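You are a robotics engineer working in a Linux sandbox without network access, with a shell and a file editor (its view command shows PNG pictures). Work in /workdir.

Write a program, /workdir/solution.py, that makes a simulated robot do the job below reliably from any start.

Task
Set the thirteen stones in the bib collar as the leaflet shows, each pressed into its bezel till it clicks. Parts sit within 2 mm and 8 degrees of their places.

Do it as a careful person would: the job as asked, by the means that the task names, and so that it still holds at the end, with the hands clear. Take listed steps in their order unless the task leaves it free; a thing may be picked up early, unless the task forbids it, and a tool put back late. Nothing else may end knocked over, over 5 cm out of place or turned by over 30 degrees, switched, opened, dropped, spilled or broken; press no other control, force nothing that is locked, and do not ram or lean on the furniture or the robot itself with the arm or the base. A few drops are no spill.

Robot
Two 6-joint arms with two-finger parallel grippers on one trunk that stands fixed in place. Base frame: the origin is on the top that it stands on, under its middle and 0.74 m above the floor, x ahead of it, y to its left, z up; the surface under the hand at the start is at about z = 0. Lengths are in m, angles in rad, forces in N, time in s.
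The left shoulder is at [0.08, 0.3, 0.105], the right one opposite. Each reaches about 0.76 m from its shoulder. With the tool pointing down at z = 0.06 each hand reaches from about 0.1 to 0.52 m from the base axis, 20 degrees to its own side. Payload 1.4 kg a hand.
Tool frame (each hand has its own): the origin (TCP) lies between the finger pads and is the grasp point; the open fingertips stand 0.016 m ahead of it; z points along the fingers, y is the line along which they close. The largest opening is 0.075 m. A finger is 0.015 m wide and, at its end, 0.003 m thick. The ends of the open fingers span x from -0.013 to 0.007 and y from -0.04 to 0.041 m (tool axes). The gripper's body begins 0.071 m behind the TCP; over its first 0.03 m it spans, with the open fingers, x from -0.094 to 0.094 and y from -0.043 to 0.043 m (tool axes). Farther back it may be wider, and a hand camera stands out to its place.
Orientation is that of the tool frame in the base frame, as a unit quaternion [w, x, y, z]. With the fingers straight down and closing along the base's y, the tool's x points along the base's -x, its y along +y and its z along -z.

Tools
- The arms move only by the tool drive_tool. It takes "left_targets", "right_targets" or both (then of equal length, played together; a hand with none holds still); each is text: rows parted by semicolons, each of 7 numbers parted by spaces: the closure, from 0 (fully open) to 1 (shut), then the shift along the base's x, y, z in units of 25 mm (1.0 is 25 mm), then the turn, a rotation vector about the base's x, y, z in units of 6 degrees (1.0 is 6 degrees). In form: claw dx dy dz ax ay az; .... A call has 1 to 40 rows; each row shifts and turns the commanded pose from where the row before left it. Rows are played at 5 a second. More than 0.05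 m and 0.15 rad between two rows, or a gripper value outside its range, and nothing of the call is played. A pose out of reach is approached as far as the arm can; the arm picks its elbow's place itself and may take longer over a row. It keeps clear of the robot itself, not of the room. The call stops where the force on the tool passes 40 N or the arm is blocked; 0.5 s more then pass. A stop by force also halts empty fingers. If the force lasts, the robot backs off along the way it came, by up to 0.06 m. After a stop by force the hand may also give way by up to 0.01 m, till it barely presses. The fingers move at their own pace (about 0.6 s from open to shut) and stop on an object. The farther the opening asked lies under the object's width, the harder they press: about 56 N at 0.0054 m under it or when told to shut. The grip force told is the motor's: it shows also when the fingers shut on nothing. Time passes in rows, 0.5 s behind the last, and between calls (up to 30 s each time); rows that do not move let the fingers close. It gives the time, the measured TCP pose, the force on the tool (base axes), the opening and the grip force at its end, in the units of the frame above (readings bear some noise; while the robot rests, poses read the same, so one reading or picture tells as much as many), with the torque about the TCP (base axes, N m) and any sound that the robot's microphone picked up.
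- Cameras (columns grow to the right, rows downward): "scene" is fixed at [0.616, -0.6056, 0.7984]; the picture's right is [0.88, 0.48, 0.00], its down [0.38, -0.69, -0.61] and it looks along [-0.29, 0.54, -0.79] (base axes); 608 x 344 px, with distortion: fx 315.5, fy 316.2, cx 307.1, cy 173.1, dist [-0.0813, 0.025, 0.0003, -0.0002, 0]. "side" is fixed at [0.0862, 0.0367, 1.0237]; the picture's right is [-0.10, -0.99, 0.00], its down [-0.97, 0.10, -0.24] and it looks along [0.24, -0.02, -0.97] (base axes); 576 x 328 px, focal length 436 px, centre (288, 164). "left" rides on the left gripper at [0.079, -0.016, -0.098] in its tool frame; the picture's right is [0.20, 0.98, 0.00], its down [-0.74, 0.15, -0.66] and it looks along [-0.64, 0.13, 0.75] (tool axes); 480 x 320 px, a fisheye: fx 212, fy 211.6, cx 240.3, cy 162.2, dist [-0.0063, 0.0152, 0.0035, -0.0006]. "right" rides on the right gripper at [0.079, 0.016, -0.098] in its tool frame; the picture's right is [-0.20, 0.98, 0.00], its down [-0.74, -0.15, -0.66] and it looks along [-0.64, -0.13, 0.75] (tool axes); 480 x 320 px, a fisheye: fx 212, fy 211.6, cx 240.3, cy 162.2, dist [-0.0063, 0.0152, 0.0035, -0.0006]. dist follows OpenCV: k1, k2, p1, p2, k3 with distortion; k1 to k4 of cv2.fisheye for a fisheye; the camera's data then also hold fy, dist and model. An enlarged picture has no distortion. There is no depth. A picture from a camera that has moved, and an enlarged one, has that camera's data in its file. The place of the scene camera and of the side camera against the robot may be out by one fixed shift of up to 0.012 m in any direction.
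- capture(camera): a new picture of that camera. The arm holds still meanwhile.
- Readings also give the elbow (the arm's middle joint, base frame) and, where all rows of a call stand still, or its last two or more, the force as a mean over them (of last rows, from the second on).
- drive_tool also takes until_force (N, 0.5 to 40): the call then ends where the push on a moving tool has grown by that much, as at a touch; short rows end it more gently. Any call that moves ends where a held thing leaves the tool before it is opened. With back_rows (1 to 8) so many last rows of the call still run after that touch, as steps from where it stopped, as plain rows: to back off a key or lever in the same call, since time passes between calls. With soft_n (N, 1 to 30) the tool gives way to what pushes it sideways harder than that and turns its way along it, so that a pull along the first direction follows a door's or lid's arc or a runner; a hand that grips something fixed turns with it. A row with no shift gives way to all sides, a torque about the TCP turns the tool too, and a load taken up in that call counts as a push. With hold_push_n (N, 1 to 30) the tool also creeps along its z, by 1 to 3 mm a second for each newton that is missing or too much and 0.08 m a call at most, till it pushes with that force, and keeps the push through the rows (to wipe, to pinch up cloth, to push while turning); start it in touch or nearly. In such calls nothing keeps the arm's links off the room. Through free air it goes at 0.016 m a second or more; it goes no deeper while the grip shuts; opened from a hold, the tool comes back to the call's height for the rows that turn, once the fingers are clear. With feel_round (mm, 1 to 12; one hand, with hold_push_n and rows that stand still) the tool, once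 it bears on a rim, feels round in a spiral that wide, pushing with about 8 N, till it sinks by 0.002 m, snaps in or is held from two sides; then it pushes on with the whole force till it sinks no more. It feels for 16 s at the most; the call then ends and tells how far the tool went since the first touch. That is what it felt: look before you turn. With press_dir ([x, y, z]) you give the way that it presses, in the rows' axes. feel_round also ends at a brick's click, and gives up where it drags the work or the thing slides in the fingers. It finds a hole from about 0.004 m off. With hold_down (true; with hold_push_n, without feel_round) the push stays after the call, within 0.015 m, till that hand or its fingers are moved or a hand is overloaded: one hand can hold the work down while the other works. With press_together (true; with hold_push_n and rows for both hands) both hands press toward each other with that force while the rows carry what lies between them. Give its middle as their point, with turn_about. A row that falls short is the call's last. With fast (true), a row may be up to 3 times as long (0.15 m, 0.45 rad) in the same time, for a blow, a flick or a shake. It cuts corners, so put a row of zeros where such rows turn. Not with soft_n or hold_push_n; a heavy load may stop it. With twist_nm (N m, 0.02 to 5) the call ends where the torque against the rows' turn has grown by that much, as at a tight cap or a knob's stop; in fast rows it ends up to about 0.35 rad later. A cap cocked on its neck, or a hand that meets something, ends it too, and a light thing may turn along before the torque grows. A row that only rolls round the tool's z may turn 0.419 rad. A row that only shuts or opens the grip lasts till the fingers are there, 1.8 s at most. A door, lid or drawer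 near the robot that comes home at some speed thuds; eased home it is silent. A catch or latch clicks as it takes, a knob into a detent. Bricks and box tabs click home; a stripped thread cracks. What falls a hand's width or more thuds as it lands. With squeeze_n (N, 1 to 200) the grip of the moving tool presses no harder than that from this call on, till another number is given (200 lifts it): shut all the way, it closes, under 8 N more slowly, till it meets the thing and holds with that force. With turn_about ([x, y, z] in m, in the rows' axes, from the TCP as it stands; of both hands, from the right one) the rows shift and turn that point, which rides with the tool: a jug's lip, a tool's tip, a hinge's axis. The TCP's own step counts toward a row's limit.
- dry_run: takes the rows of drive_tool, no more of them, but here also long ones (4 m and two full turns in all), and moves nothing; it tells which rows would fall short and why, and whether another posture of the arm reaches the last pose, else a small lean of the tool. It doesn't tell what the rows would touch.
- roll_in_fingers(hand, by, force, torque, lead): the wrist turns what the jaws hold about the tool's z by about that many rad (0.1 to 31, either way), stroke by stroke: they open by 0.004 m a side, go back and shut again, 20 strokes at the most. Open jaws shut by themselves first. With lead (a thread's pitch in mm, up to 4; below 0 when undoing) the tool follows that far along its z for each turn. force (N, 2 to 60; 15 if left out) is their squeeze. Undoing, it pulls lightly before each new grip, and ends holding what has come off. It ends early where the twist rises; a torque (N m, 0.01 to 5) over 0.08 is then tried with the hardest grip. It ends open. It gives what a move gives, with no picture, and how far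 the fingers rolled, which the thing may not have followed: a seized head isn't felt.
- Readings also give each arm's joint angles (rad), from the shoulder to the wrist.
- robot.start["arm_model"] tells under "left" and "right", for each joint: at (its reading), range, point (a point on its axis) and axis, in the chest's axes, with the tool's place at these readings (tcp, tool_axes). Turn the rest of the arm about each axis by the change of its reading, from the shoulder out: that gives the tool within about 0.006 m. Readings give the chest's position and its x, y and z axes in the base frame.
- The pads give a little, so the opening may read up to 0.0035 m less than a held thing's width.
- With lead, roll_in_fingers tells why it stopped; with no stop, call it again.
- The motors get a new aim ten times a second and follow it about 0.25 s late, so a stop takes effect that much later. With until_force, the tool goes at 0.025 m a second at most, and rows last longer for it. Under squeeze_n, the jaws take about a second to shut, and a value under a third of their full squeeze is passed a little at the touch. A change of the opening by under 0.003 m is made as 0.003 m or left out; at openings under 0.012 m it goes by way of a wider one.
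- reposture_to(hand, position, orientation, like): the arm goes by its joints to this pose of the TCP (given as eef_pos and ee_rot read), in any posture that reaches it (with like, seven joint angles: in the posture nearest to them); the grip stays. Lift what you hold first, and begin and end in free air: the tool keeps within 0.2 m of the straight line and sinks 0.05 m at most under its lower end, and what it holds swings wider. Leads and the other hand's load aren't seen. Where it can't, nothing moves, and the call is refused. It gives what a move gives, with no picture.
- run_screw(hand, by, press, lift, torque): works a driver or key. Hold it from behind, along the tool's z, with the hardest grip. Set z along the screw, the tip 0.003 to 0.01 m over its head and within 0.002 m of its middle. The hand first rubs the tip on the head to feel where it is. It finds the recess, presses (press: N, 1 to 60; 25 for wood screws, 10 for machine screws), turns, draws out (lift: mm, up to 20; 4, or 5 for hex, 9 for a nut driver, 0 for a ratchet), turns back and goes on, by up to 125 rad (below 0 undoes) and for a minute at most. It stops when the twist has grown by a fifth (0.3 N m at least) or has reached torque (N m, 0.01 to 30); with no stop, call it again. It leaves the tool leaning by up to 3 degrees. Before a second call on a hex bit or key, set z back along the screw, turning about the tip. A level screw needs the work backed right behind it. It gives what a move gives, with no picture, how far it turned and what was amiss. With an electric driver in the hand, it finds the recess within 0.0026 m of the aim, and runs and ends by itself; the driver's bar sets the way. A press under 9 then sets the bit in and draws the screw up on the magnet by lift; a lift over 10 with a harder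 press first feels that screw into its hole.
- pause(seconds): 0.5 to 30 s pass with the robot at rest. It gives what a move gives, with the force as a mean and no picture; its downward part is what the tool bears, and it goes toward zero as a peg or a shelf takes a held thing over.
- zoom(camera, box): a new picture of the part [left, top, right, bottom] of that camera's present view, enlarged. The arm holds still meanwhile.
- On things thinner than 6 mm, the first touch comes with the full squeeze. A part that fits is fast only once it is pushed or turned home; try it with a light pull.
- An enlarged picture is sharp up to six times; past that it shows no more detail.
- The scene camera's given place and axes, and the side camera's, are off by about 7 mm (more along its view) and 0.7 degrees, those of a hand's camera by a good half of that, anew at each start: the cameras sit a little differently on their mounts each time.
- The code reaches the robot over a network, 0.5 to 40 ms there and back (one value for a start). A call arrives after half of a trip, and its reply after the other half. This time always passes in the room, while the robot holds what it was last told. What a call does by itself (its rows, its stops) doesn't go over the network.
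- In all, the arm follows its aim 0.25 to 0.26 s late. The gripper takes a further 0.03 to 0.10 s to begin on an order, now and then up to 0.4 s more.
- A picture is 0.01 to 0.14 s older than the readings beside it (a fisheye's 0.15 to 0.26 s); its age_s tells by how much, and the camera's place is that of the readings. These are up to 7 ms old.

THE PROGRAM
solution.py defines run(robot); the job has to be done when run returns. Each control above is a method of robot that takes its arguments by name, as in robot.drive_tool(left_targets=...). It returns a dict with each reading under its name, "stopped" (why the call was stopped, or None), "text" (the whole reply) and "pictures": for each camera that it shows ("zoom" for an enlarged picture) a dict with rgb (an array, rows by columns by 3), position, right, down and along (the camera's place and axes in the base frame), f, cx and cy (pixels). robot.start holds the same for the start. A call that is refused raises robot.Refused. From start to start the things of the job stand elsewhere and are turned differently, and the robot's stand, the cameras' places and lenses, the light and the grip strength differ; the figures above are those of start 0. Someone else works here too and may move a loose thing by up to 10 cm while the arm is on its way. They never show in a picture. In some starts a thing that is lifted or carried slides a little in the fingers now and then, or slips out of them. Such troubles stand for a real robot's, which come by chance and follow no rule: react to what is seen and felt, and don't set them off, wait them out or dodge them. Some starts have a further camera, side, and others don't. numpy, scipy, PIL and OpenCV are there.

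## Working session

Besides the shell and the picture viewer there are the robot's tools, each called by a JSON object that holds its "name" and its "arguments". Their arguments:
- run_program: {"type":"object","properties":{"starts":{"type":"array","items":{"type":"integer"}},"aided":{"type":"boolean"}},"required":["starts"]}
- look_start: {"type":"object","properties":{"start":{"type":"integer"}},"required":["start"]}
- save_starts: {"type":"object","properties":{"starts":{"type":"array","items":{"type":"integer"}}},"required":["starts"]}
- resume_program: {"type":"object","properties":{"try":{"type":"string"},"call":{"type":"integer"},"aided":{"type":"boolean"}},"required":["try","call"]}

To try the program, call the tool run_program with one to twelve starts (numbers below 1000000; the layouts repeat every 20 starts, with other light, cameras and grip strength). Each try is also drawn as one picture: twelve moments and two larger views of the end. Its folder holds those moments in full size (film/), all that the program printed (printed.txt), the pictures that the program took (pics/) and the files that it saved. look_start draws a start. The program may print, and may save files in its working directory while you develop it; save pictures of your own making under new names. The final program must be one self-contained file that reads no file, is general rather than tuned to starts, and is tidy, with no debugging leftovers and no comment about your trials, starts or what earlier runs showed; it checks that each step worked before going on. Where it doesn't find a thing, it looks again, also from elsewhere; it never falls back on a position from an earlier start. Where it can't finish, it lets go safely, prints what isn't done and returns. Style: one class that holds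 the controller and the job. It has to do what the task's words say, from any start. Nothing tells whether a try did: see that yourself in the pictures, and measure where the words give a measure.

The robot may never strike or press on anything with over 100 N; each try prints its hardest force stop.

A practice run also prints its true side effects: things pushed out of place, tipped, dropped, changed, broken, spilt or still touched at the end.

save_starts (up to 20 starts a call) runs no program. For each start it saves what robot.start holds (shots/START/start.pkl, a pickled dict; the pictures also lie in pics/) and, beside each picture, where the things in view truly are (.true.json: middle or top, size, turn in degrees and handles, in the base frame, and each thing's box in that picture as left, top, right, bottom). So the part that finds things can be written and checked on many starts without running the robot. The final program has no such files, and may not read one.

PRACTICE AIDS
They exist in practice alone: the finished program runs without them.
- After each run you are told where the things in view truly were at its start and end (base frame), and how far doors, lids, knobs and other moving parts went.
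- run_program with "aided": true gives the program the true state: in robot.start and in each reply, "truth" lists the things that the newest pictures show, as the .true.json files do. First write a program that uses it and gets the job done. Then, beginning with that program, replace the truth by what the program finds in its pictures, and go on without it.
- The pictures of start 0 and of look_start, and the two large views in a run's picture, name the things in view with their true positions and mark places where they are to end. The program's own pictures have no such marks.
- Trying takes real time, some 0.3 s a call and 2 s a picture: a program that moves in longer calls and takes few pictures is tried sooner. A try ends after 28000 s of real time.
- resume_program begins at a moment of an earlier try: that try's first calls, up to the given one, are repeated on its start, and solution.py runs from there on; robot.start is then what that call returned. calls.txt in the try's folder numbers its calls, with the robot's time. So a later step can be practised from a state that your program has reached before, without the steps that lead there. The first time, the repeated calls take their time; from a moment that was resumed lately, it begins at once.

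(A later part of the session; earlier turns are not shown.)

{"name": "run_program", "arguments": {"starts": [1,2,3,4,6,13], "aided": true}}

```text
start 1: the program ran to its end; ended at 1816 s after 1344 calls; force stops 0; side effects: none; picture: runs/023_start1/film.png
truly, at the start (base frame, m): teal round stone middle [0.454, 0.178, 0.018], turned 83.0 degrees; teal round stone middle [0.445, 0.14, 0.018], turned 40.0 degrees; teal round stone middle [0.384, -0.238, 0.018], turned 33.0 degrees; teal round stone middle [0.275, 0.252, 0.018], turned -89.0 degrees; red round stone middle [0.442, -0.329, 0.018], turned 125.0 degrees; red round stone middle [0.449, -0.146, 0.018], turned -74.0 degrees; yellow round stone middle [0.478, 0.209, 0.018], turned -74.0 degrees; purple hexagon stone middle [0.181, -0.019, 0.006], turned -40.0 degrees; green drop stone middle [0.254, 0.15, 0.018], turned 148.0 degrees; white oval stone middle [0.33, 0.297, 0.018], turned 35.0 degrees; white oval stone middle [0.223, 0.245, 0.018], turned 17.0 degrees; blue square stone middle [0.383, -0.346, 0.018], turned 29.0 degrees; blue square stone middle [0.243, -0.151, 0.018], turned -14.0 degrees; beige project board middle [0.365, -0.02, 0.009], turned -90.0 degrees; bib collar middle [0.378, -0.02, 0.015], turned -90.0 degrees; leaflet middle [0.633, -0.012, 0.133], turned -91.0 degrees
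truly, at the end (base frame, m): teal round stone middle [0.346, 0.006, 0.021], turned 147.0 degrees; teal round stone middle [0.351, -0.056, 0.021], turned 74.0 degrees; teal round stone middle [0.398, -0.096, 0.021], turned 68.0 degrees; teal round stone middle [0.385, 0.053, 0.021], turned -58.0 degrees; red round stone middle [0.371, -0.08, 0.021], turned 174.0 degrees; red round stone middle [0.361, 0.033, 0.021], turned -9.0 degrees; yellow round stone middle [0.343, -0.026, 0.021], turned -117.0 degrees; purple hexagon stone middle [0.344, -0.16, 0.018], turned -29.0 degrees; green drop stone middle [0.316, -0.028, 0.024], turned -85.0 degrees; white oval stone middle [0.311, 0.006, 0.021], turned 96.0 degrees; white oval stone middle [0.317, -0.062, 0.021], turned -84.0 degrees; blue square stone middle [0.337, -0.09, 0.021], turned 5.0 degrees; blue square stone middle [0.326, 0.036, 0.021], turned -85.0 degrees; bib collar middle [0.376, -0.023, 0.015], turned -85.0 degrees; beige project board middle [0.365, -0.02, 0.009], turned -90.0 degrees
443 trying again: the bezels do not show as expected
452 trying again: the bezels do not show as expected
461 trying again: the bezels do not show as expected
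set 11 clock 1816 real 2847 prints 32

start 2: the program ran to its end; ended at 949 s after 630 calls; force stops 0; side effects: none; picture: runs/023_start2/film.png
truly, at the start (base frame, m): teal round stone middle [0.404, 0.244, 0.018], turned -89.0 degrees; teal round stone middle [0.359, 0.143, 0.018], turned -14.0 degrees; teal round stone middle [0.354, -0.169, 0.018], turned 23.0 degrees; teal round stone middle [0.224, 0.2, 0.018], turned 131.0 degrees; red round stone middle [0.388, -0.258, 0.018], turned 172.0 degrees; red round stone middle [0.402, -0.185, 0.018], turned -28.0 degrees; yellow round stone middle [0.398, 0.195, 0.018], turned 29.0 degrees; purple hexagon stone middle [0.231, -0.291, 0.018], turned -176.0 degrees; green drop stone middle [0.259, 0.369, 0.018], turned 16.0 degrees; white oval stone middle [0.301, 0.39, 0.006], turned -77.0 degrees; white oval stone middle [0.18, 0.19, 0.018], turned -43.0 degrees; blue square stone middle [0.337, -0.275, 0.018], turned 123.0 degrees; blue square stone middle [0.299, -0.328, 0.006], turned -12.0 degrees; beige project board middle [0.315, 0.03, 0.009], turned -90.0 degrees; bib collar middle [0.328, 0.03, 0.015], turned -90.0 degrees; leaflet middle [0.573, 0.03, 0.133], turned -90.0 degrees
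truly, at the end (base frame, m): teal round stone middle [0.338, 0.107, 0.021], turned -106.0 degrees; teal round stone middle [0.34, -0.043, 0.021], turned -87.0 degrees; teal round stone middle [0.296, 0.062, 0.021], turned -31.0 degrees; teal round stone middle [0.297, 0.001, 0.021], turned 102.0 degrees; red round stone middle [0.314, -0.025, 0.021], turned -148.0 degrees; red round stone middle [0.313, 0.089, 0.021], turned -81.0 degrees; yellow round stone middle [0.29, 0.031, 0.021], turned 9.0 degrees; purple hexagon stone middle [0.26, 0.031, 0.021], turned -149.0 degrees; green drop stone middle [0.226, 0.031, 0.021], turned -90.0 degrees; white oval stone middle [0.262, -0.003, 0.021], turned 91.0 degrees; white oval stone middle [0.261, 0.065, 0.021], turned 92.0 degrees; blue square stone middle [0.278, 0.095, 0.021], turned -180.0 degrees; blue square stone middle [0.279, -0.032, 0.021], turned -179.0 degrees; bib collar middle [0.324, 0.032, 0.015], turned -89.0 degrees; beige project board middle [0.315, 0.03, 0.009], turned -90.0 degrees; leaflet middle [0.573, 0.03, 0.133], turned -90.0 degrees
147 trying again: the left arm fell short
153 trying again: the teal stone is not where it was
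447 trying again: the left fingers came down on something
set 13 clock 949 real 1393 prints 6

start 3: the program ran to its end; ended at 1230 s after 896 calls; force stops 0; side effects: none; picture: runs/023_start3/film.png
truly, at the start (base frame, m): teal round stone middle [0.443, 0.066, 0.018], turned 156.0 degrees; teal round stone middle [0.358, -0.266, 0.018], turned 92.0 degrees; teal round stone middle [0.411, -0.253, 0.018], turned -167.0 degrees; teal round stone middle [0.287, 0.004, 0.018], turned 79.0 degrees; red round stone middle [0.352, -0.376, 0.018], turned 23.0 degrees; red round stone middle [0.401, -0.326, 0.018], turned 124.0 degrees; yellow round stone middle [0.381, 0.095, 0.018], turned 48.0 degrees; purple hexagon stone middle [0.308, -0.452, 0.018], turned -169.0 degrees; green drop stone middle [0.227, 0.159, 0.018], turned 45.0 degrees; white oval stone middle [0.391, 0.169, 0.018], turned -117.0 degrees; white oval stone middle [0.28, 0.159, 0.018], turned 115.0 degrees; blue square stone middle [0.421, -0.414, 0.018], turned 36.0 degrees; blue square stone middle [0.202, -0.16, 0.01], turned -89.0 degrees; beige project board middle [0.365, -0.12, 0.009], turned -90.0 degrees; bib collar middle [0.378, -0.12, 0.015], turned -90.0 degrees; leaflet middle [0.623, -0.12, 0.133], turned -90.0 degrees
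truly, at the end (base frame, m): teal round stone middle [0.349, -0.151, 0.021], turned 16.0 degrees; teal round stone middle [0.358, -0.266, 0.018], turned 92.0 degrees; teal round stone middle [0.392, -0.195, 0.021], turned -158.0 degrees; teal round stone middle [0.35, -0.089, 0.021], turned -20.0 degrees; red round stone middle [0.352, -0.376, 0.018], turned 23.0 degrees; red round stone middle [0.401, -0.326, 0.018], turned 124.0 degrees; yellow round stone middle [0.381, 0.095, 0.018], turned 48.0 degrees; purple hexagon stone middle [0.308, -0.452, 0.018], turned -169.0 degrees; green drop stone middle [0.227, 0.159, 0.018], turned 45.0 degrees; white oval stone middle [0.391, 0.169, 0.018], turned -117.0 degrees; white oval stone middle [0.28, 0.159, 0.018], turned 115.0 degrees; blue square stone middle [0.421, -0.414, 0.018], turned 36.0 degrees; blue square stone middle [0.202, -0.16, 0.01], turned -89.0 degrees; bib collar middle [0.377, -0.12, 0.015], turned -90.0 degrees; beige project board middle [0.365, -0.12, 0.009], turned -90.0 degrees; leaflet middle [0.623, -0.12, 0.133], turned -90.0 degrees
896 not set: teal round, yellow round, red round, red round, blu
set 3 clock 1230 real 1792 prints 1

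start 4: the program ran to its end; ended at 1255 s after 795 calls; force stops 7, the hardest at 40 N; side effects: none; picture: runs/023_start4/film.png
truly, at the start (base frame, m): teal round stone middle [0.356, -0.003, 0.018], turned 40.0 degrees; teal round stone middle [0.29, -0.021, 0.018], turned -87.0 degrees; teal round stone middle [0.395, 0.033, 0.018], turned -50.0 degrees; teal round stone middle [0.129, 0.023, 0.018], turned 129.0 degrees; red round stone middle [0.658, -0.195, 0.018], turned 117.0 degrees; red round stone middle [0.59, -0.163, 0.018], turned -103.0 degrees; yellow round stone middle [0.397, 0.076, 0.018], turned -142.0 degrees; purple hexagon stone middle [0.506, -0.318, 0.018], turned 100.0 degrees; green drop stone middle [0.214, -0.066, 0.018], turned 102.0 degrees; white oval stone middle [0.22, 0.155, 0.018], turned 73.0 degrees; white oval stone middle [0.129, 0.085, 0.018], turned 116.0 degrees; blue square stone middle [0.596, -0.284, 0.018], turned -81.0 degrees; blue square stone middle [0.315, -0.215, 0.018], turned -1.0 degrees; bib collar middle [0.423, -0.1, 0.015], turned -45.0 degrees; beige project board middle [0.414, -0.11, 0.009], turned -45.0 degrees; leaflet middle [0.593, 0.084, 0.133], turned -45.0 degrees
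truly, at the end (base frame, m): teal round stone middle [0.381, -0.097, 0.021], turned -45.0 degrees; teal round stone middle [0.425, -0.14, 0.021], turned -103.0 degrees; teal round stone middle [0.486, -0.141, 0.021], turned -96.0 degrees; teal round stone middle [0.38, -0.036, 0.021], turned 84.0 degrees; red round stone middle [0.456, -0.147, 0.021], turned 36.0 degrees; red round stone middle [0.374, -0.067, 0.021], turned -84.0 degrees; yellow round stone middle [0.399, -0.123, 0.021], turned 83.0 degrees; purple hexagon stone middle [0.378, -0.144, 0.021], turned -165.0 degrees; green drop stone middle [0.354, -0.168, 0.021], turned -43.0 degrees; white oval stone middle [0.354, -0.12, 0.021], turned -45.0 degrees; white oval stone middle [0.403, -0.167, 0.021], turned 135.0 degrees; blue square stone middle [0.436, -0.176, 0.021], turned -45.0 degrees; blue square stone middle [0.346, -0.087, 0.021], turned 45.0 degrees; bib collar middle [0.422, -0.099, 0.015], turned -45.0 degrees; beige project board middle [0.414, -0.11, 0.009], turned -45.0 degrees; leaflet middle [0.593, 0.084, 0.133], turned -45.0 degrees
312 trying again: the red stone is not where it was
317 trying again: stopped in row 8 (right hand): the force on the tool passed 
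322 trying again: stopped in row 2 (right hand): the force on the tool passed 
set 13 clock 1255 real 1791 prints 17

start 6: the program ran to its end; ended at 908 s after 603 calls; force stops 0; side effects: none; picture: runs/023_start6/film.png
truly, at the start (base frame, m): teal round stone middle [0.326, 0.152, 0.018], turned 108.0 degrees; teal round stone middle [0.452, 0.167, 0.018], turned 102.0 degrees; teal round stone middle [0.455, -0.185, 0.018], turned 48.0 degrees; teal round stone middle [0.195, 0.151, 0.006], turned -75.0 degrees; red round stone middle [0.428, -0.327, 0.018], turned -8.0 degrees; red round stone middle [0.429, -0.242, 0.018], turned -158.0 degrees; yellow round stone middle [0.437, 0.133, 0.018], turned 180.0 degrees; purple hexagon stone middle [0.191, -0.192, 0.006], turned 39.0 degrees; green drop stone middle [0.312, 0.334, 0.006], turned 5.0 degrees; white oval stone middle [0.438, 0.259, 0.018], turned 127.0 degrees; white oval stone middle [0.276, 0.102, 0.018], turned 99.0 degrees; blue square stone middle [0.363, -0.382, 0.006], turned -147.0 degrees; blue square stone middle [0.194, -0.153, 0.006], turned 99.0 degrees; beige project board middle [0.365, -0.02, 0.009], turned -90.0 degrees; bib collar middle [0.378, -0.02, 0.015], turned -90.0 degrees; leaflet middle [0.631, -0.061, 0.133], turned -92.0 degrees
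truly, at the end (base frame, m): teal round stone middle [0.349, -0.051, 0.021], turned 5.0 degrees; teal round stone middle [0.392, 0.055, 0.021], turned 73.0 degrees; teal round stone middle [0.392, -0.095, 0.021], turned 64.0 degrees; teal round stone middle [0.349, 0.01, 0.021], turned -34.0 degrees; red round stone middle [0.367, 0.037, 0.021], turned -51.0 degrees; red round stone middle [0.366, -0.077, 0.021], turned -143.0 degrees; yellow round stone middle [0.343, -0.02, 0.021], turned 104.0 degrees; purple hexagon stone middle [0.313, -0.02, 0.021], turned 150.0 degrees; green drop stone middle [0.279, -0.02, 0.021], turned -90.0 degrees; white oval stone middle [0.315, 0.014, 0.021], turned 92.0 degrees; white oval stone middle [0.314, -0.054, 0.021], turned 91.0 degrees; blue square stone middle [0.332, -0.083, 0.021], turned -91.0 degrees; blue square stone middle [0.332, 0.043, 0.021], turned 88.0 degrees; bib collar middle [0.377, -0.02, 0.015], turned -90.0 degrees; beige project board middle [0.365, -0.02, 0.009], turned -90.0 degrees; leaflet middle [0.631, -0.061, 0.133], turned -92.0 degrees
238 trying again: the red stone is not where it was
603 all thirteen stones clicked home
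set 13 clock 908 real 1317 prints 2

start 13: the program ran to its end; ended at 1257 s after 1086 calls; force stops 0; side effects: none; picture: runs/023_start13/film.png
truly, at the start (base frame, m): teal round stone middle [0.419, -0.246, 0.018], turned 86.0 degrees; teal round stone middle [0.431, 0.104, 0.018], turned 100.0 degrees; teal round stone middle [0.49, -0.298, 0.018], turned -179.0 degrees; teal round stone middle [0.28, 0.231, 0.006], turned 59.0 degrees; red round stone middle [0.359, -0.474, 0.006], turned 44.0 degrees; red round stone middle [0.364, -0.321, 0.018], turned 43.0 degrees; yellow round stone middle [0.482, 0.008, 0.018], turned 88.0 degrees; purple hexagon stone middle [0.149, -0.296, 0.006], turned -121.0 degrees; green drop stone middle [0.312, 0.081, 0.018], turned 61.0 degrees; white oval stone middle [0.445, 0.161, 0.018], turned 44.0 degrees; white oval stone middle [0.197, 0.067, 0.006], turned -19.0 degrees; blue square stone middle [0.344, -0.432, 0.018], turned -81.0 degrees; blue square stone middle [0.193, -0.177, 0.006], turned 151.0 degrees; beige project board middle [0.365, -0.12, 0.009], turned -90.0 degrees; bib collar middle [0.378, -0.12, 0.015], turned -90.0 degrees; leaflet middle [0.636, -0.069, 0.133], turned -91.0 degrees
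truly, at the end (base frame, m): teal round stone middle [0.35, -0.09, 0.021], turned 111.0 degrees; teal round stone middle [0.393, -0.046, 0.021], turned -79.0 degrees; teal round stone middle [0.35, -0.152, 0.021], turned 118.0 degrees; teal round stone middle [0.393, -0.196, 0.021], turned -34.0 degrees; red round stone middle [0.367, -0.178, 0.021], turned 129.0 degrees; red round stone middle [0.367, -0.064, 0.021], turned 50.0 degrees; yellow round stone middle [0.344, -0.121, 0.021], turned 98.0 degrees; purple hexagon stone middle [0.149, -0.296, 0.006], turned -121.0 degrees; green drop stone middle [0.28, -0.121, 0.021], turned -91.0 degrees; white oval stone middle [0.315, -0.087, 0.021], turned 93.0 degrees; white oval stone middle [0.315, -0.155, 0.021], turned -90.0 degrees; blue square stone middle [0.333, -0.184, 0.021], turned -90.0 degrees; blue square stone middle [0.333, -0.058, 0.021], turned 0.0 degrees; bib collar middle [0.378, -0.121, 0.015], turned -90.0 degrees; beige project board middle [0.365, -0.12, 0.009], turned -90.0 degrees
116 trying again: the teal stone is not where it was
379 trying again: the right hand does not come to rest where it should
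587 trying again: the bezels do not show as expected
set 12 clock 1255 real 1868 prints 34
```

```bash
cd /workdir; grep -n "PRINT\|=====\|   !" runs/023_start1/events.txt | cut -c1-170 | head -70; echo; sed -n '/===== 11/,$p' runs/023_start1/events.txt | cut -c1-200 | head -70
```

```text
2:70 137    ! dry_run None ['the arm would meet the other arm; short by 0.']
4:113 189 ===== 3 teal
16:140 225 ===== 2 teal
28:166 260 ===== 1 teal
40:194 297 ===== 0 teal
52:223 336 ===== 6 red
64:253 381 ===== 4 yellow
76:281 429 ===== 5 red
88:311 474 ===== 8 blue
89:317 478    ! dry_run None ["the arm would meet the robot's body; short by"]
101:339 513 ===== 7 blue
113:367 552 ===== 10 white
125:394 589 ===== 9 white
127:403 598    ! dry_run None ["the arm would meet the robot's body; short by"]
138:422 630 ===== 11 green
147:443 662 PRINT trying again: the bezels do not show as expected
151:452 675 PRINT trying again: the bezels do not show as expected
155:461 687 PRINT trying again: the bezels do not show as expected
159:470 700 PRINT trying again: the bezels do not show as expected
163:479 713 PRINT trying again: the bezels do not show as expected
167:488 725 PRINT trying again: the bezels do not show as expected
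171:497 738 PRINT trying again: the bezels do not show as expected
175:506 750 PRINT trying again: the bezels do not show as expected
179:515 763 PRINT trying again: the bezels do not show as expected
183:524 776 PRINT trying again: the bezels do not show as expected
187:533 788 PRINT trying again: the bezels do not show as expected
191:542 801 PRINT trying again: the bezels do not show as expected
195:551 814 PRINT trying again: the bezels do not show as expected
199:560 826 PRINT trying again: the bezels do not show as expected
203:569 839 PRINT trying again: the bezels do not show as expected
207:578 852 PRINT trying again: the bezels do not show as expected
211:587 864 PRINT trying again: the bezels do not show as expected
215:596 877 PRINT trying again: the bezels do not show as expected
219:605 889 PRINT trying again: the bezels do not show as expected
223:614 902 PRINT trying again: the bezels do not show as expected
227:623 914 PRINT trying again: the bezels do not show as expected
231:632 927 PRINT trying again: the bezels do not show as expected
235:641 939 PRINT trying again: the bezels do not show as expected
239:650 952 PRINT trying again: the bezels do not show as expected
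243:659 964 PRINT trying again: the bezels do not show as expected
247:668 977 PRINT trying again: the bezels do not show as expected
251:677 990 PRINT trying again: the bezels do not show as expected
255:686 1002 PRINT trying again: the bezels do not show as expected
259:695 1015 PRINT trying again: the bezels do not show as expected
263:704 1028 PRINT trying again: the bezels do not show as expected
264:704 1028 ===== 12 purple
290:767 1116 PRINT trying again: the purple stone is not where it was
480:1344 1816 PRINT not set: green drop, purple hexagon

422 630 ===== 11 green
429 637  inspect [245.4 152.5  18. ] tilt 0 worth [0.79] err [-10.4  -0.5   0. ] yaw 2 truetilt 0
430 637  pick left seating tilt 0 w 20.6 level True cost 0.10 [ 47.  -1. 126.  53.  89. -74.]
433 647    touch 1 0.3 [ 0.1  0.6 -0.3 -0.1 -0.  -0.2] [-0.4, -0.1, 7.5]
435 650    settle 1 [-0.4  0.5  0.9  0.1 -0.1  0.1]
437 653   picked w 19.4 sup [0.78, 0.64] off [ 0.2  0.  -0.9]
440 659   hold [-1.   0.  -0.2 -0.   0.1 -1.5] [0.83] w 19.4
441 659   collar [0.79] [-0.   0.4 -0.6 -0.3  0.4  0. ] miss [ 1.2  0.5 24.2] err [0.9 0.6 0.2] yaw 0 truetilt 1
443 662   collar failed [0.43, 0.52]
443 662 PRINT trying again: the bezels do not show as expected
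449 672   hold [ 0.1  0.2 -0.1 -0.  -0.   0.6] [0.84] w 19.4
450 672   collar [0.82] [ 0.5  0.9 -0.7 -0.2  0.3 -0. ] miss [ 1.  -1.8 24.4] err [0.7 0.2 0.5] yaw 1 truetilt 0
452 675   collar failed [0.42, 0.53]
452 675 PRINT trying again: the bezels do not show as expected
458 685   hold [-0.1  0.1  0.2 -0.   0.1 -0.6] [0.85] w 19.4
459 685   collar [0.79] [ 0.1  0.3 -0.6 -0.2  0.4  0.3] miss [ 0.5  1.  23.2] err [0.3 0.  0.3] yaw 0 truetilt 0
461 687   collar failed [0.5, 0.5]
461 687 PRINT trying again: the bezels do not show as expected
467 697   hold [-0.1 -0.1  0.1 -0.1  0.1 -0.3] [0.85] w 19.4
468 697   collar [0.8] [ 0.6  1.2 -0.6 -0.2  0.3  0. ] miss [-0.6 -0.6 24.1] err [0.2 0.4 0.1] yaw 1 truetilt 0
470 700   collar failed [0.38, 0.47]
470 700 PRINT trying again: the bezels do not show as expected
476 710   hold [ 0.1 -0.  -0.1 -0.   0.1  0.5] [0.87] w 19.4
477 710   collar [0.82] [ 0.6  0.7 -0.7 -0.2  0.2  0.2] miss [-0.6 -1.3 25.2] err [ 0.1 -0.4  0.2] yaw 1 truetilt 0
479 713   collar failed [0.43, 0.48]
479 713 PRINT trying again: the bezels do not show as expected
485 723   hold [-0.1 -0.1 -0.  -0.   0.  -0.9] [0.83] w 19.4
486 723   collar [0.78] [-0.2 -0.2 -0.8 -0.2  0.4  0.6] miss [ 1.1  0.2 23.1] err [-0.1 -0.4  0.1] yaw 1 truetilt 0
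488 725   collar failed [0.43, 0.0]
488 725 PRINT trying again: the bezels do not show as expected
494 735   hold [ 0.1 -0.1 -0.1 -0.  -0.  -0.5] [0.83] w 19.4
495 735   collar [0.76] [ 0.3  0.4 -0.9 -0.2  0.3  0.4] miss [ 0.7  0.7 23.5] err [0.5 0.7 0.5] yaw 2 truetilt 0
497 738   collar failed [0.47, 0.43]
497 738 PRINT trying again: the bezels do not show as expected
503 748   hold [-0.1  0.2  0.3 -0.  -0.   1.8] [0.86] w 19.4
504 748   collar [0.81] [ 0.8  0.7 -0.5 -0.2  0.2  0.4] miss [-0.1 -0.9 24.2] err [ 0.7 -0.1  0.2] yaw -0 truetilt 0
506 750   collar failed [0.52, 0.52]
506 750 PRINT trying again: the bezels do not show as expected
512 761   hold [ 0.1  0.2 -0.2  0.1 -0.1 -0. ] [0.85] w 19.4
513 761   collar [0.8] [ 0.2 -0.3 -1.  -0.2  0.4  0.6] miss [ 0.5  1.2 24.1] err [ 0.3 -0.5  0.1] yaw 1 truetilt 0
515 763   collar failed [0.45, 0.52]
515 763 PRINT trying again: the bezels do not show as expected
521 773   hold [ 0.  -0.2  0.1  0.1  0.1 -0.6] [0.82] w 19.4
522 773   collar [0.79] [-1.7 -0.3 -0.8 -0.3  0.3  0.8] miss [ 1.1 -0.7 22.3] err [ 0.8 -0.4  0.3] yaw 1 truetilt 0
524 776   collar failed [0.47, 0.5]
524 776 PRINT trying again: the bezels do not show as expected
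530 786   hold [-0.1 -0.1  0.2 -0.   0.   0.9] [0.84] w 19.4
531 786   collar [0.78] [-1.1 -0.6 -0.8 -0.3  0.4  1.1] miss [ 2.4  3.  23.7] err [ 0.1  0.2 -0.3] yaw 0 truetilt 0
533 788   collar failed [0.48, 0.52]
533 788 PRINT trying again: the bezels do not show as expected
539 798   hold [-0.1 -0.1 -0.   0.   0.1 -1.9] [0.84] w 19.4
540 798   collar [0.8] [ 0.1 -0.3 -0.6 -0.3  0.3  0.9] miss [ 0.9 -0.3 23.5] err [ 0.7  0.  -0.5] yaw 2 truetilt 0
542 801   collar failed [0.43, 0.45]
542 801 PRINT trying again: the bezels do not show as expected
548 811   hold [ 0.1  0.1 -0.2  0.  -0.   1.2] [0.87] w 19.4
549 811   collar [0.78] [ 0.9 -0.9 -0.8 -0.3  0.2  1.1] miss [-0.1  0.2 24.2] err [-0.4  0.4  0.2] yaw 1 truetilt 0
551 814   collar failed [0.42, 0.48]
551 814 PRINT trying again: the bezels do not show as expected
557 824   hold [-0.2  0.1  0.4  0.  -0.1 -1.7] [0.8] w 19.4
558 824   collar [0.77] [ 0.  -1.5 -0.5 -0.1  0.2  1.7] miss [-1.8  2.  22. ] err [ 1.  -0.4 -0. ] yaw 2 truetilt 0
560 826   collar failed [0.43, 0.42]
560 826 PRINT trying again: the bezels do not show as expected
566 836   hold [-0.1 -0.1  0.1 -0.  -0.1  1.9] [0.8] w 19.4
567 836   collar [0.83] [-0.5  0.7 -0.5 -0.2  0.3 -3. ] miss [ 1.4 -4.  23.3] err [ 0.3 -0.3 -0.7] yaw -0 truetilt 0
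569 839   collar failed [0.4, 0.48]
569 839 PRINT trying again: the bezels do not show as expected
575 849   hold [-0.3 -0.3  0.1 -0.   0.2 -1.2] [0.7] w 19.4
576 849   collar [0.8] [-1.6 -0.  -0.5 -0.1  0.4 -2.5] miss [ 2.3 -3.8 21.3] err [ 1.4 -0.5 -0.7] yaw 2 truetilt 0
578 852   collar failed [0.43, 0.0]
578 852 PRINT trying again: the bezels do not show as expected
```

```bash
cd /workdir; head -70 runs/023_start3/events.txt | cut -c1-200
```

```text
67 122 calibrated [(7, np.float64(0.9)), (7, np.float64(1.5))]
117 195 survey [('gr', 1.8), ('wh', 1.4), ('wh', 1.6), ('te', 1.9), ('ye', 1.7), ('ye', 1.9), ('ye', 1.6), ('wh', 1.2), ('te', 1.9), ('wh', 1.2), ('bl', 1.8), ('re', 1.9), ('te', 1.9), ('re', 1.9), ('
117 195 ===== 3 teal
125 205  inspect [444.4  58.6  18. ] tilt 0 worth [0.74] err [ 1.4 -7.4  0. ] yaw 0 truetilt 0
126 205  pick left deep tilt 0 w 15.5 level True cost 0.14 [25. 42. 69. 68. 88. 87.]
129 215    touch 1 0.5 [ 0.5  0.4 -0.1 -0.1 -0.2  0.1] [-1.0, 1.1, 3.7]
131 218    settle 1 [ 0.1 -0.5  0.8 -0.  -0.3  0. ]
133 221   picked w 14.6 sup [0.81, 0.74] off [ 0.4  0.  -0.8]
135 228  put left [252.9 -59.8  29.8] tool 0 stone 0
137 230    touch 1 -0.2 [ 0.8 -0.6 -0.7 -0.1 -0.   0. ] [3.2, -3.6, 5.3]
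147 246  inspect [288.4  -3.6  18. ] tilt 0 worth [0.82] err [ 1.4 -7.6  0. ] yaw 0 truetilt 0
148 246  pick right deep tilt 0 w 15.5 level True cost 0.00 [55. 35. 80. 63. 89. -6.]
151 254    touch 1 1.3 [-0.4  0.1  0.6  0.1 -0.2  0.2] [0.2, 0.3, 5.5]
155 261    settle 3 [-0.5  0.1 -0.5  0.  -0.1  0.1]
157 264   picked w 14.6 sup [0.82, 0.67] off [0.1 0.  0.5]
159 267  put right [297.8 -23.5  31.1] tool 0 stone 0
161 269    touch 1 -0.7 [-0.3  1.4 -1.2  0.2 -0.2  0.1] [2.1, 1.7, 4.1]
172 281  inspect [298.9 -21.2  18. ] tilt 0 worth [0.83] err [ 1.9 -8.2  0. ] yaw 0 truetilt 0
173 281  pick right deep tilt 0 w 15.5 level True cost 0.00 [52. 33. 82. 62. 89. -7.]
176 290    touch 1 1.2 [ 0.2  1.4  0.5 -0.1  0.  -0. ] [1.9, 2.1, 5.1]
179 295    settle 2 [ 0.6 -0.4 -0.9 -0.2  0.  -0.1]
181 298   picked w 14.6 sup [0.82, 0.75] off [0.1 0.  0.9]
183 299  put right [297.8 -23.5  31.5] tool 0 stone 0
185 302    touch 1 -0.9 [-0.4  1.6 -1.4 -0.  -0.   0.3] [1.9, 2.7, 4.9]
196 313  inspect [298.8 -21.7  18. ] tilt 0 worth [0.83] err [ 1.8 -8.7  0. ] yaw 0 truetilt 0
197 313  pick right deep tilt 0 w 15.6 level True cost 0.00 [50. 33. 82. 62. 89.  5.]
200 322    touch 1 1.0 [-1.   0.2  0.4 -0.  -0.1  0.2] [2.0, 1.8, 6.5]
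202 325    settle 1 [ 0.8  0.4 -0.6  0.2 -0.3  0.1]
204 328   picked w 14.6 sup [0.82, 0.74] off [-0.9  0.   0.6]
206 330  put right [297.3 -24.4  31.2] tool 0 stone 0
208 332    touch 1 0.0 [-1.1 -0.1 -0.5  0.1 -0.1  0.2] [2.1, 2.4, 5.9]
219 344  inspect [298.1 -24.6  18. ] tilt 0 worth [0.82] err [ 2.1 -8.6  0. ] yaw 0 truetilt 0
220 344  pick right deep tilt 0 w 15.5 level True cost 0.00 [52. 33. 83. 62. 89. -7.]
223 353    touch 1 1.3 [ 0.7 -0.4  0.6 -0.1  0.1  0.2] [3.0, 2.1, 6.0]
225 356    settle 1 [-0.1  0.5  0.8  0.3 -0.2  0.2]
227 359   picked w 14.6 sup [0.81, 0.7] off [-0.4  0.  -0.8]
229 360  put right [297.5 -23.9  29.8] tool 0 stone 0
231 362    touch 1 1.3 [ 0.   1.   0.6  0.2 -0.2 -0.1] [1.6, 3.6, 6.5]
242 374  inspect [298.9 -24.   18. ] tilt 0 worth [0.82] err [ 1.9 -9.   0. ] yaw 0 truetilt 0
243 374  pick right deep tilt 0 w 15.5 level True cost 0.00 [52. 33. 83. 62. 89. -6.]
246 383    touch 1 1.2 [0.6 0.6 0.5 0.  0.1 0.2] [2.9, 3.3, 7.0]
248 386    settle 1 [-0.6 -0.  -0.8  0.   0.1 -0. ]
250 388   picked w 14.6 sup [0.81, 0.74] off [0.3 0.  0.8]
252 390  put right [297.9 -23.3  31.3] tool 0 stone 0
254 392    touch 1 -0.5 [-0.5  0.5 -1.   0.1  0.   0.1] [2.3, 1.3, 6.2]
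265 404  inspect [298.5 -22.3  18. ] tilt 0 worth [0.83] err [ 1.5 -8.3  0. ] yaw 0 truetilt 0
266 404  pick right deep tilt 0 w 15.6 level True cost 0.00 [50. 33. 83. 62. 89.  5.]
269 413    touch 1 1.1 [-0.6 -0.2  0.5  0.   0.  -0. ] [1.7, 2.2, 6.5]
271 415    settle 1 [ 0.9 -0.1  0.5 -0.  -0.  -0.1]
273 418   picked w 14.6 sup [0.82, 0.69] off [-0.6  0.  -0.5]
275 420  put right [297.4 -24.1  30. ] tool 0 stone 0
277 423    touch 1 1.0 [-0.2  0.3  0.4  0.2 -0.1 -0.1] [1.7, 1.7, 5.9]
288 434  inspect [299.  -24.9  18. ] tilt 0 worth [0.83] err [ 2.  -8.9  0. ] yaw 0 truetilt 0
289 434  pick right deep tilt 0 w 15.6 level True cost 0.00 [51. 33. 83. 62. 89.  1.]
292 443    touch 1 0.7 [-0.2  0.4  0.1  0.2 -0.1 -0.1] [3.0, 3.7, 7.4]
295 448    settle 2 [-0.6 -0.2  0.7 -0.  -0.1  0.1]
297 451   picked w 14.6 sup [0.81, 0.78] off [ 0.5  0.  -0.7]
299 453  put right [298.  -23.1  29.8] tool 0 stone 0
301 455    touch 1 0.6 [-0.4  0.2 -0.  -0.1  0.2 -0.1] [1.3, 0.9, 4.6]
312 467  inspect [298.3 -24.8  18. ] tilt 0 worth [0.83] err [ 2.3 -8.8  0. ] yaw 0 truetilt 0
313 467  pick right deep tilt 0 w 15.6 level True cost 0.00 [50. 33. 83. 62. 89.  3.]
316 475    touch 1 1.1 [ 0.5  1.7  0.4  0.2 -0.   0.1] [3.2, 3.3, 7.8]
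318 478    settle 1 [ 0.7 -0.4  0.4  0.  -0.2  0.1]
320 481   picked w 14.6 sup [0.82, 0.77] off [-0.2  0.  -0.4]
322 483  put right [297.6 -23.7  30.2] tool 0 stone 0
324 485    touch 1 0.5 [ 0.   0.8 -0.1 -0.2  0.   0.1] [3.1, 2.7, 5.0]
335 497  inspect [298.2 -23.4  18. ] tilt 0 worth [0.83] err [ 2.2 -8.4  0. ] yaw 0 truetilt 0
336 497  pick right deep tilt 0 w 15.6 level True cost 0.00 [51. 33. 83. 62. 89. -0.]
339 505    touch 1 1.2 [-1.   0.2  0.6 -0.2  0.2  0.1] [1.0, 0.8, 5.6]
341 508    settle 1 [-0.5 -0.4 -0.6 -0.3 -0.  -0. ]
```

```bash
cd /workdir; cat tmp/mv.py; cat dev/lib.py | head -60; cat dev/res.py; cat tmp/p1.py | head -50
```

```text
exec(open('/workdir/dev/lib.py').read())
def moves(d):
    L=[]
    with open(d+'/moves.pkl','rb') as f:
        while True:
            try: L.append(pickle.load(f))
            except EOFError: return L
def state(d,call):
    j=StoneSetter.__new__(StoneSetter)
    with open(d+'/state.pkl','rb') as f:
        while True:
            n,st=pickle.load(f)
            if n==call: break
    vars(j).update(st); return j
import glob as _g, pickle, sys, time, json
_s=''.join(open(_f).read() for _f in sorted(_g.glob('/workdir/src/[1-8]*.py'))); open('/workdir/tmp/all.py','w').write(_s); exec(compile(_s,'/workdir/tmp/all.py','exec'))
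np.set_printoptions(precision=3,suppress=True,linewidth=200)
def true_collar(T):
    t=[t for t in T if t['name']=='bib collar'][0]; A=turn_about('z',(t['yaw']+90)*DEG); return pose(A,np.array(t['centre'])*[1,1,0]+A@[.0486,0,0])
def start(s): return pickle.load(open(f'/workdir/shots/{s}/start.pkl','rb'))
def montage(ims,cols,size=None,fn='/workdir/tmp/m.png'):
    if size: ims=[cv2.resize(i,(size,size*i.shape[0]//i.shape[1]),interpolation=cv2.INTER_AREA) for i in ims]
    ims=list(ims)
    while len(ims)%cols: ims.append(ims[0]*0)
    cv2.imwrite(fn,np.vstack([np.hstack(ims[i:i+cols]) for i in range(0,len(ims),cols)])[...,::-1])
def u8(v): return np.nan_to_num(v.rgb).astype(np.uint8).copy()
def poly(im,px,c,closed=True): cv2.polylines(im,[np.round(np.clip(px,-1e4,1e4)*16).astype(np.int32)],closed,c,1,cv2.LINE_AA,4)
def text(im,t,y=14,s=.5): cv2.putText(im,t,(3,y),0,s,(0,0,0),3); cv2.putText(im,t,(3,y),0,s,(255,255,0),1)
def load(d):
    L=[]
    with open(d+'/log.pkl','rb') as f:
        while True:
            try: L.append(pickle.load(f))
            except EOFError: return L
def fview(e):
    r=e['view'].rgb
    if r.ndim<3: r=cv2.imdecode(r,1)[...,::-1]
    return Record(**{**vars(e['view']),'rgb':r.astype(np.float32)})
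def hview(e): return without(fview(e),[placed(e['tool'],x) for x in finger_cover(e['width'])])
def restore(robot, path, call):
    j = Logged.__new__(Logged)
    with open('/workdir/runs/%s/state.pkl' % path, 'rb') as f:
        while True:
            n, st = pickle.load(f)
            if n == call: break
    vars(j).update(st); j.robot = Spy(robot); NOW[0] = call; j.tiles = j.tiles_round(pos_of(j.board))
    return j
exec(open('/workdir/dev/lib.py').read())
sys.path.insert(0,'tmp'); from truth import things
cv2.setNumThreads(1)
for s in map(int,sys.argv[1:]):
    j=StoneSetter(Record(start=start(s))); T=things(s); j.collar=true_collar(T); j.board=j.collar@BOARD_UNDER_COLLAR; S=[]
    for t in T:
        if 'stone' in t['name'] and not any(norm(np.array(t['centre'])-u['centre'])<.005 for u in S): S.append(t)
    for t in S:
        c=t['name'].split()[0]; st=j.add_stone(c,np.array(t['centre']),2.); R=turn_about('z',(t['yaw']+90)*DEG)
        if t['tilt']:
            l=placed(inv(j.board),np.array([t['centre']]))[0]; out=rot_of(j.board)@(np.array([0,np.sign(l[1]),0]) if abs(l[1])>.33 else np.array([-1,0,0]))
            R=turn(np.cross(UP,out)*t['tilt']*DEG)@R
        st.floor=MAT_Z*(t['foot_top_z'][0]>.008); st.pose=pose(R,np.r_[t['centre'][:2],st.floor+rest_height(st.shape,R)])
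        if c=='green': st.pose=st.pose@pose(pos=[-.00355,0,0])
    line=''; t0=time.time()
    for step in LEAFLET_STEPS:
        for b in sorted(step,key=lambda b:-b.at[1]):
            st=max(j.sure_stones(b.colour),key=lambda s:pos_of(inv(j.collar)@s.pose)[1]); line+=' | '+b.colour[:2]
            for k in range(6):
                arm=min(j.arms,key=lambda arm: strain(arm,pos_of(st.pose))+.5*strain(arm,pos_of(j.seated(b).pose)))
                try: g=j.best_grasp(st,b,arm)
                except Setback as e: line+=' FAIL'; break
                tl=lambda T:np.degrees(np.arcsin(-T[2,0]))
                if g.seating: line+=' %s'%g.arm.side[0].upper()+('%.0f'%tl(g.tool) if abs(tl(g.tool))>1 else ''); break
                q,c,e=j.releases(g,b); P=e[c.argmin()]@g.hold; tt=np.degrees(tilt_of(P)); line+=' %s%.0f>%.0f(%.0f>%.0f)'%(g.arm.side[0],tl(g.tool),tl(e[c.argmin()]),np.degrees(tilt_of(st.pose)),tt)
                want=0 if tt<52 else 90 if tt<108 else 180
                R=rot_of(P) if abs(tt-want)<.5 else turn(unit(np.cross(UP,P[:3,2]))*(want-tt)*DEG)@rot_of(P)
                st.floor=MAT_Z; st.pose=pose(R,np.r_[P[:2,3],MAT_Z+rest_height(st.shape,R)])
            j.loose=[x for x in j.loose if x is not st]; j.filled.add(b.number)
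    print(s,'%.0fs'%(time.time()-t0),line.replace('(0>0)',''),flush=True)
```

```bash
cd /workdir; for s in 2 4 6 13; do echo "--- $s"; grep -n "PRINT\|   !" runs/023_start$s/events.txt | cut -c1-220 | head -22; done
```

```text
--- 2
2:67 119    ! dry_run None ['the arm would meet the other arm; short by 0.']
3:68 119    ! dry_run None ['the arm would meet the other arm; short by 0.']
18:147 228    ! drive_tool None ["row 14 (row 14: the arm would meet the robot's body; short by 0.007 m and 0.0 rad)"]
20:147 228 PRINT trying again: the left arm fell short
22:153 235 PRINT trying again: the teal stone is not where it was
35:187 279    ! dry_run None ["the arm would meet the robot's body; short by"]
140:447 669 PRINT trying again: the left fingers came down on something
144:464 691 PRINT trying again: the white stone is not where it was
165:519 776 PRINT trying again: the white stone is not where it was
185:577 861    ! dry_run None ["the arm would meet the robot's body; short by"]
209:630 949 PRINT all thirteen stones clicked home
--- 4
84:312 523 PRINT trying again: the red stone is not where it was
85:317 528    ! drive_tool stopped in row 8 (right hand): the force on the tool passed its limit at 40 N (the readings are from after the stop); the commanded pose is now the measured one []
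87:317 528 PRINT trying again: stopped in row 8 (right hand): the force on the tool passed its limit at 40 N (the readings are from after the stop); the commanded pose is now the measured one
88:322 532    ! drive_tool stopped in row 2 (right hand): the force on the tool passed its limit at 40 N (the readings are from after the stop); the commanded pose is now the measured one []
90:322 532 PRINT trying again: stopped in row 2 (right hand): the force on the tool passed its limit at 40 N (the readings are from after the stop); the commanded pose is now the measured one
91:324 534    ! drive_tool stopped in row 3 (right hand): the force on the tool passed its limit at 40 N (the readings are from after the stop); the commanded pose is now the measured one []
92:324 534 PRINT trying again: stopped in row 3 (right hand): the force on the tool passed its limit at 40 N (the readings are from after the stop); the commanded pose is now the measured one
93:329 541    ! drive_tool stopped in row 9 (right hand): the force on the tool passed its limit at 40 N (the readings are from after the stop); the commanded pose is now the measured one []
95:329 541 PRINT trying again: stopped in row 9 (right hand): the force on the tool passed its limit at 40 N (the readings are from after the stop); the commanded pose is now the measured one
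96:334 545    ! drive_tool stopped in row 1 (right hand): the force on the tool passed its limit at 40 N (the readings are from after the stop); the commanded pose is now the measured one []
98:334 545 PRINT trying again: stopped in row 1 (right hand): the force on the tool passed its limit at 40 N (the readings are from after the stop); the commanded pose is now the measured one
99:336 547    ! drive_tool stopped in row 3 (right hand): the force on the tool passed its limit at 40 N (the readings are from after the stop); the commanded pose is now the measured one []
100:336 547 PRINT trying again: stopped in row 3 (right hand): the force on the tool passed its limit at 40 N (the readings are from after the stop); the commanded pose is now the measured one
101:339 551    ! reposture_to stopped (right hand): the force on the tool passed its limit at 40 N (the readings are from after the stop); the commanded pose is now the measured one []
107:360 588 PRINT trying again: the right hand does not come to rest where it should
109:365 594 PRINT trying again: the red stone is not where it was
111:368 596 PRINT trying again: the red stone is not where it was
124:416 672 PRINT trying again: the right hand does not come to rest where it should
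130:436 702 PRINT trying again: the right hand does not come to rest where it should
136:456 734 PRINT trying again: the right hand does not come to rest where it should
142:476 767 PRINT trying again: the right hand does not come to rest where it should
190:604 962 PRINT trying again: the white stone is not where it was
--- 6
2:72 144    ! dry_run None ['the arm would meet the other arm; short by 0.']
17:151 247    ! dry_run None ["the arm would meet the robot's body; short by"]
55:238 386 PRINT trying again: the red stone is not where it was
100:340 517    ! dry_run None ["the arm would meet the robot's body; short by"]
177:529 792    ! dry_run None ["the arm would meet the robot's body; short by"]
179:536 800    ! dry_run None ["the arm would meet the robot's body; short by"]
204:603 908 PRINT all thirteen stones clicked home
--- 13
5:116 199 PRINT trying again: the teal stone is not where it was
104:361 550    ! dry_run None ["the arm would meet the robot's body; short by"]
106:368 558    ! dry_run None ["the arm would meet the robot's body; short by"]
110:379 580 PRINT trying again: the right hand does not come to rest where it should
188:587 929 PRINT trying again: the bezels do not show as expected
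197:611 954    ! dry_run None ["the arm would meet the robot's body; short by"]
198:613 958    ! dry_run None ['the arm would meet the other arm; short by 0.']
199:614 958    ! dry_run None ['the arm would meet the other arm; short by 0.']
200:615 958    ! dry_run None ['the arm would meet the other arm; short by 0.']
201:616 958    ! dry_run None ['the arm would meet the other arm; short by 0.']
202:617 958    ! dry_run None ['the arm would meet the other arm; short by 0.']
203:618 958    ! dry_run None ['the arm would meet the other arm; short by 0.']
204:619 958    ! dry_run None ['the arm would meet the other arm; short by 0.']
205:619 958 PRINT trying again: the robot is in its own way at the purple stone
207:627 964    ! dry_run None ["the arm would meet the robot's body; short by"]
208:629 967    ! dry_run None ['the arm would meet the other arm; short by 0.']
209:630 967    ! dry_run None ['the arm would meet the other arm; short by 0.']
211:634 977    ! drive_tool None ['row 4 (row 4: the arm would meet the other arm; short by 0.005 m and 0.0 rad)']
213:634 977 PRINT trying again: the left arm fell short
215:647 995    ! dry_run None ['the arm would meet the other arm; short by 0.']
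216:648 995    ! dry_run None ['the arm would meet the other arm; short by 0.']
217:649 995    ! dry_run None ['the arm would meet the other arm; short by 0.']
```

```bash
cd /workdir; sed -n '76,146p' runs/023_start4/events.txt | cut -c1-170
```

```text
301 509   hold [ 0.3  0.  -0.2  0.  -0.  -0. ] [0.7] w 14.8
302 509   collar [0.97] [ 0.9 -1.3 -0.6 -0.3 -0.  -0.3] miss [ 1.6  1.8 23.9] err [ 0.2  0.8 -1.1] yaw 0 truetilt 0
304 511   collar [0.95] [ 0.2  0.5 -0.7 -0.4  0.   0.1] miss [ 0.8 -0.1 -0.4] err [ 1.   0.9 -0.4] yaw 0 truetilt 1
308 518 heard drive_tool snap [-0.5, 1.0, 0.6] [-0.5, -0.9, 16.5]
308 518    pressed at [ 1.2  0.7 -3.3] [-0.5, -0.9, 16.5]
309 519   press True 3
309 519 ===== 5 red
312 523  inspect [ 665.4 -158.1   18. ] tilt 0 worth [] err [ 7.4 36.9  0. ] yaw 0 truetilt 0
312 523 PRINT trying again: the red stone is not where it was
317 528    ! drive_tool stopped in row 8 (right hand): the force on the tool passed its limit at 40 N (the readings are from after the stop); the commanded pose is now th
317 528  inspect [ 665.8 -159.9   18. ] tilt 0 worth [] err [ 7.8 35.1  0. ] yaw 0 truetilt 0
317 528 PRINT trying again: stopped in row 8 (right hand): the force on the tool passed its limit at 40 N (the readings are from after the stop); the commanded pose is no
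322 532    ! drive_tool stopped in row 2 (right hand): the force on the tool passed its limit at 40 N (the readings are from after the stop); the commanded pose is now th
322 532  inspect [ 665.8 -159.9   18. ] tilt 0 worth [] err [ 7.8 35.1  0. ] yaw 0 truetilt 0
322 532 PRINT trying again: stopped in row 2 (right hand): the force on the tool passed its limit at 40 N (the readings are from after the stop); the commanded pose is no
324 534    ! drive_tool stopped in row 3 (right hand): the force on the tool passed its limit at 40 N (the readings are from after the stop); the commanded pose is now th
324 534 PRINT trying again: stopped in row 3 (right hand): the force on the tool passed its limit at 40 N (the readings are from after the stop); the commanded pose is no
329 541    ! drive_tool stopped in row 9 (right hand): the force on the tool passed its limit at 40 N (the readings are from after the stop); the commanded pose is now th
329 541  inspect [ 665.8 -159.9   18. ] tilt 0 worth [] err [ 7.8 35.1  0. ] yaw 0 truetilt 0
329 541 PRINT trying again: stopped in row 9 (right hand): the force on the tool passed its limit at 40 N (the readings are from after the stop); the commanded pose is no
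334 545    ! drive_tool stopped in row 1 (right hand): the force on the tool passed its limit at 40 N (the readings are from after the stop); the commanded pose is now th
334 545  inspect [ 665.8 -159.9   18. ] tilt 0 worth [] err [ 7.8 35.1  0. ] yaw 0 truetilt 0
334 545 PRINT trying again: stopped in row 1 (right hand): the force on the tool passed its limit at 40 N (the readings are from after the stop); the commanded pose is no
336 547    ! drive_tool stopped in row 3 (right hand): the force on the tool passed its limit at 40 N (the readings are from after the stop); the commanded pose is now th
336 547 PRINT trying again: stopped in row 3 (right hand): the force on the tool passed its limit at 40 N (the readings are from after the stop); the commanded pose is no
339 551    ! reposture_to stopped (right hand): the force on the tool passed its limit at 40 N (the readings are from after the stop); the commanded pose is now the measu
349 564  inspect [ 668.8 -157.2   18.5] tilt 4 worth [0.7, 0.66] err [10.8 37.8  0.5] yaw 0 truetilt 0
350 564  pick right deep tilt 44 w 15.6 level True cost 0.90 [ 15.  52.  59.  28. 113.  30.]
353 574    touch 1 2.1 [-12.6  -1.6   1.4  -0.1   1.7   0.3] [-5.1, -0.2, 8.5]
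360 588    settle 6 [ 2.6 -0.6  0.4 -0.6 -1.5  0.2]
360 588   picked w 25.9 sup [0.65, 0.52] off [0. 0. 0.]
360 588 PRINT trying again: the right hand does not come to rest where it should
365 594  inspect [ 659.4 -157.3   20.5] tilt 6 worth [] err [ 2.4 38.7  2.5] yaw 0 truetilt 0
365 594 PRINT trying again: the red stone is not where it was
368 596  inspect [ 684.7 -159.9   18. ] tilt 0 worth [] err [27.7 36.1  0. ] yaw 0 truetilt 0
368 596 PRINT trying again: the red stone is not where it was
377 605  inspect [ 664.2 -157.4   18. ] tilt 0 worth [0.82] err [ 7.2 38.6  0. ] yaw 0 truetilt 0
378 605  pick right deep tilt 38 w 15.5 level True cost 0.84 [ 9. 51. 58. 30. 87. -1.]
381 614    touch 1 2.8 [-14.3  -0.7   2.   -0.1   2.9   0.2] [2.4, 1.0, 10.5]
388 628    settle 6 [ 1.5  0.2  0.7  0.2 -1.7 -0. ]
390 632   picked w 14.4 sup [0.74, 0.69] off [-2.1  0.   0.4]
392 637  put right [ 279.2 -108.    29.5] tool 38 stone 0
394 638    touch 1 -1.5 [ 4.9  8.4 -1.9  1.5 -1.5 -0.1] [-4.1, -2.4, 10.9]
405 652  inspect [297.6 -93.2  18. ] tilt 0 worth [0.82] err [ 4.6 35.8  0. ] yaw 0 truetilt 0
406 652  pick right seating tilt 0 w 15.6 level True cost 0.00 [ 39.  14. 109.  53.  89.  -6.]
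409 658    touch 1 -1.5 [-5.9 -0.1 -2.  -1.   0.9  0.1] [2.5, 2.7, 14.9]
416 672    settle 6 [-0.5  0.2  3.6  0.8 -0.9 -0.1]
416 672   picked w 25.5 sup [0.78, 0.71] off [0. 0. 0.]
416 672 PRINT trying again: the right hand does not come to rest where it should
425 681  inspect [295.4 -93.   18. ] tilt 0 worth [0.82] err [ 4.4 35.   0. ] yaw 0 truetilt 0
426 681  pick right seating tilt 0 w 15.6 level True cost 0.03 [ 33.  12. 111.  53.  89.  36.]
429 688    touch 1 -1.4 [-3.9  0.5 -1.8  1.   1.2 -0.2] [2.4, 0.4, 13.9]
436 702    settle 6 [ 1.8  0.7  3.5 -0.9 -1.3  0.2]
436 702   picked w 25.2 sup [0.79, 0.66] off [0. 0. 0.]
436 702 PRINT trying again: the right hand does not come to rest where it should
445 712  inspect [295.5 -92.5  18. ] tilt 0 worth [0.81] err [ 4.5 35.5  0. ] yaw 0 truetilt 0
446 712  pick right seating tilt 0 w 15.6 level True cost 0.05 [ 45.  10. 114.  52.  89. -46.]
449 720    touch 1 -1.1 [-4.6  0.6 -1.6 -1.3 -0.8 -0. ] [-0.7, 1.1, 11.2]
456 734    settle 6 [-0.1  0.1  3.2  1.6  1.   0.2]
456 734   picked w 25.2 sup [0.77, 0.62] off [0. 0. 0.]
456 734 PRINT trying again: the right hand does not come to rest where it should
465 744  inspect [291.5 -93.7  18. ] tilt 0 worth [0.8] err [ 4.5 36.3  0. ] yaw 0 truetilt 0
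466 744  pick right seating tilt 0 w 15.5 level True cost 0.12 [ 29.   5. 120.  51.  89.  80.]
469 753    touch 1 -0.4 [-1.2  0.5 -1.   2.7 -0.1  0.1] [2.0, -0.8, 14.6]
476 767    settle 6 [ 0.8 -0.4  2.  -2.8 -0.1  0.1]
476 767   picked w 25.2 sup [0.8, 0.67] off [0. 0. 0.]
476 767 PRINT trying again: the right hand does not come to rest where it should
485 778  inspect [289.5 -94.4  18. ] tilt 0 worth [0.82] err [ 4.5 36.6  0. ] yaw 0 truetilt 0
486 778  pick right seating tilt 0 w 15.6 level True cost 0.15 [ 48.   2. 123.  51.  89. -89.]
489 787    touch 1 -0.7 [-2.6  2.1 -1.2 -0.7 -2.8 -0.2] [-0.9, 2.6, 12.3]
496 802    settle 6 [ 0.1  0.2  1.1  0.7  2.8 -0.1]
```

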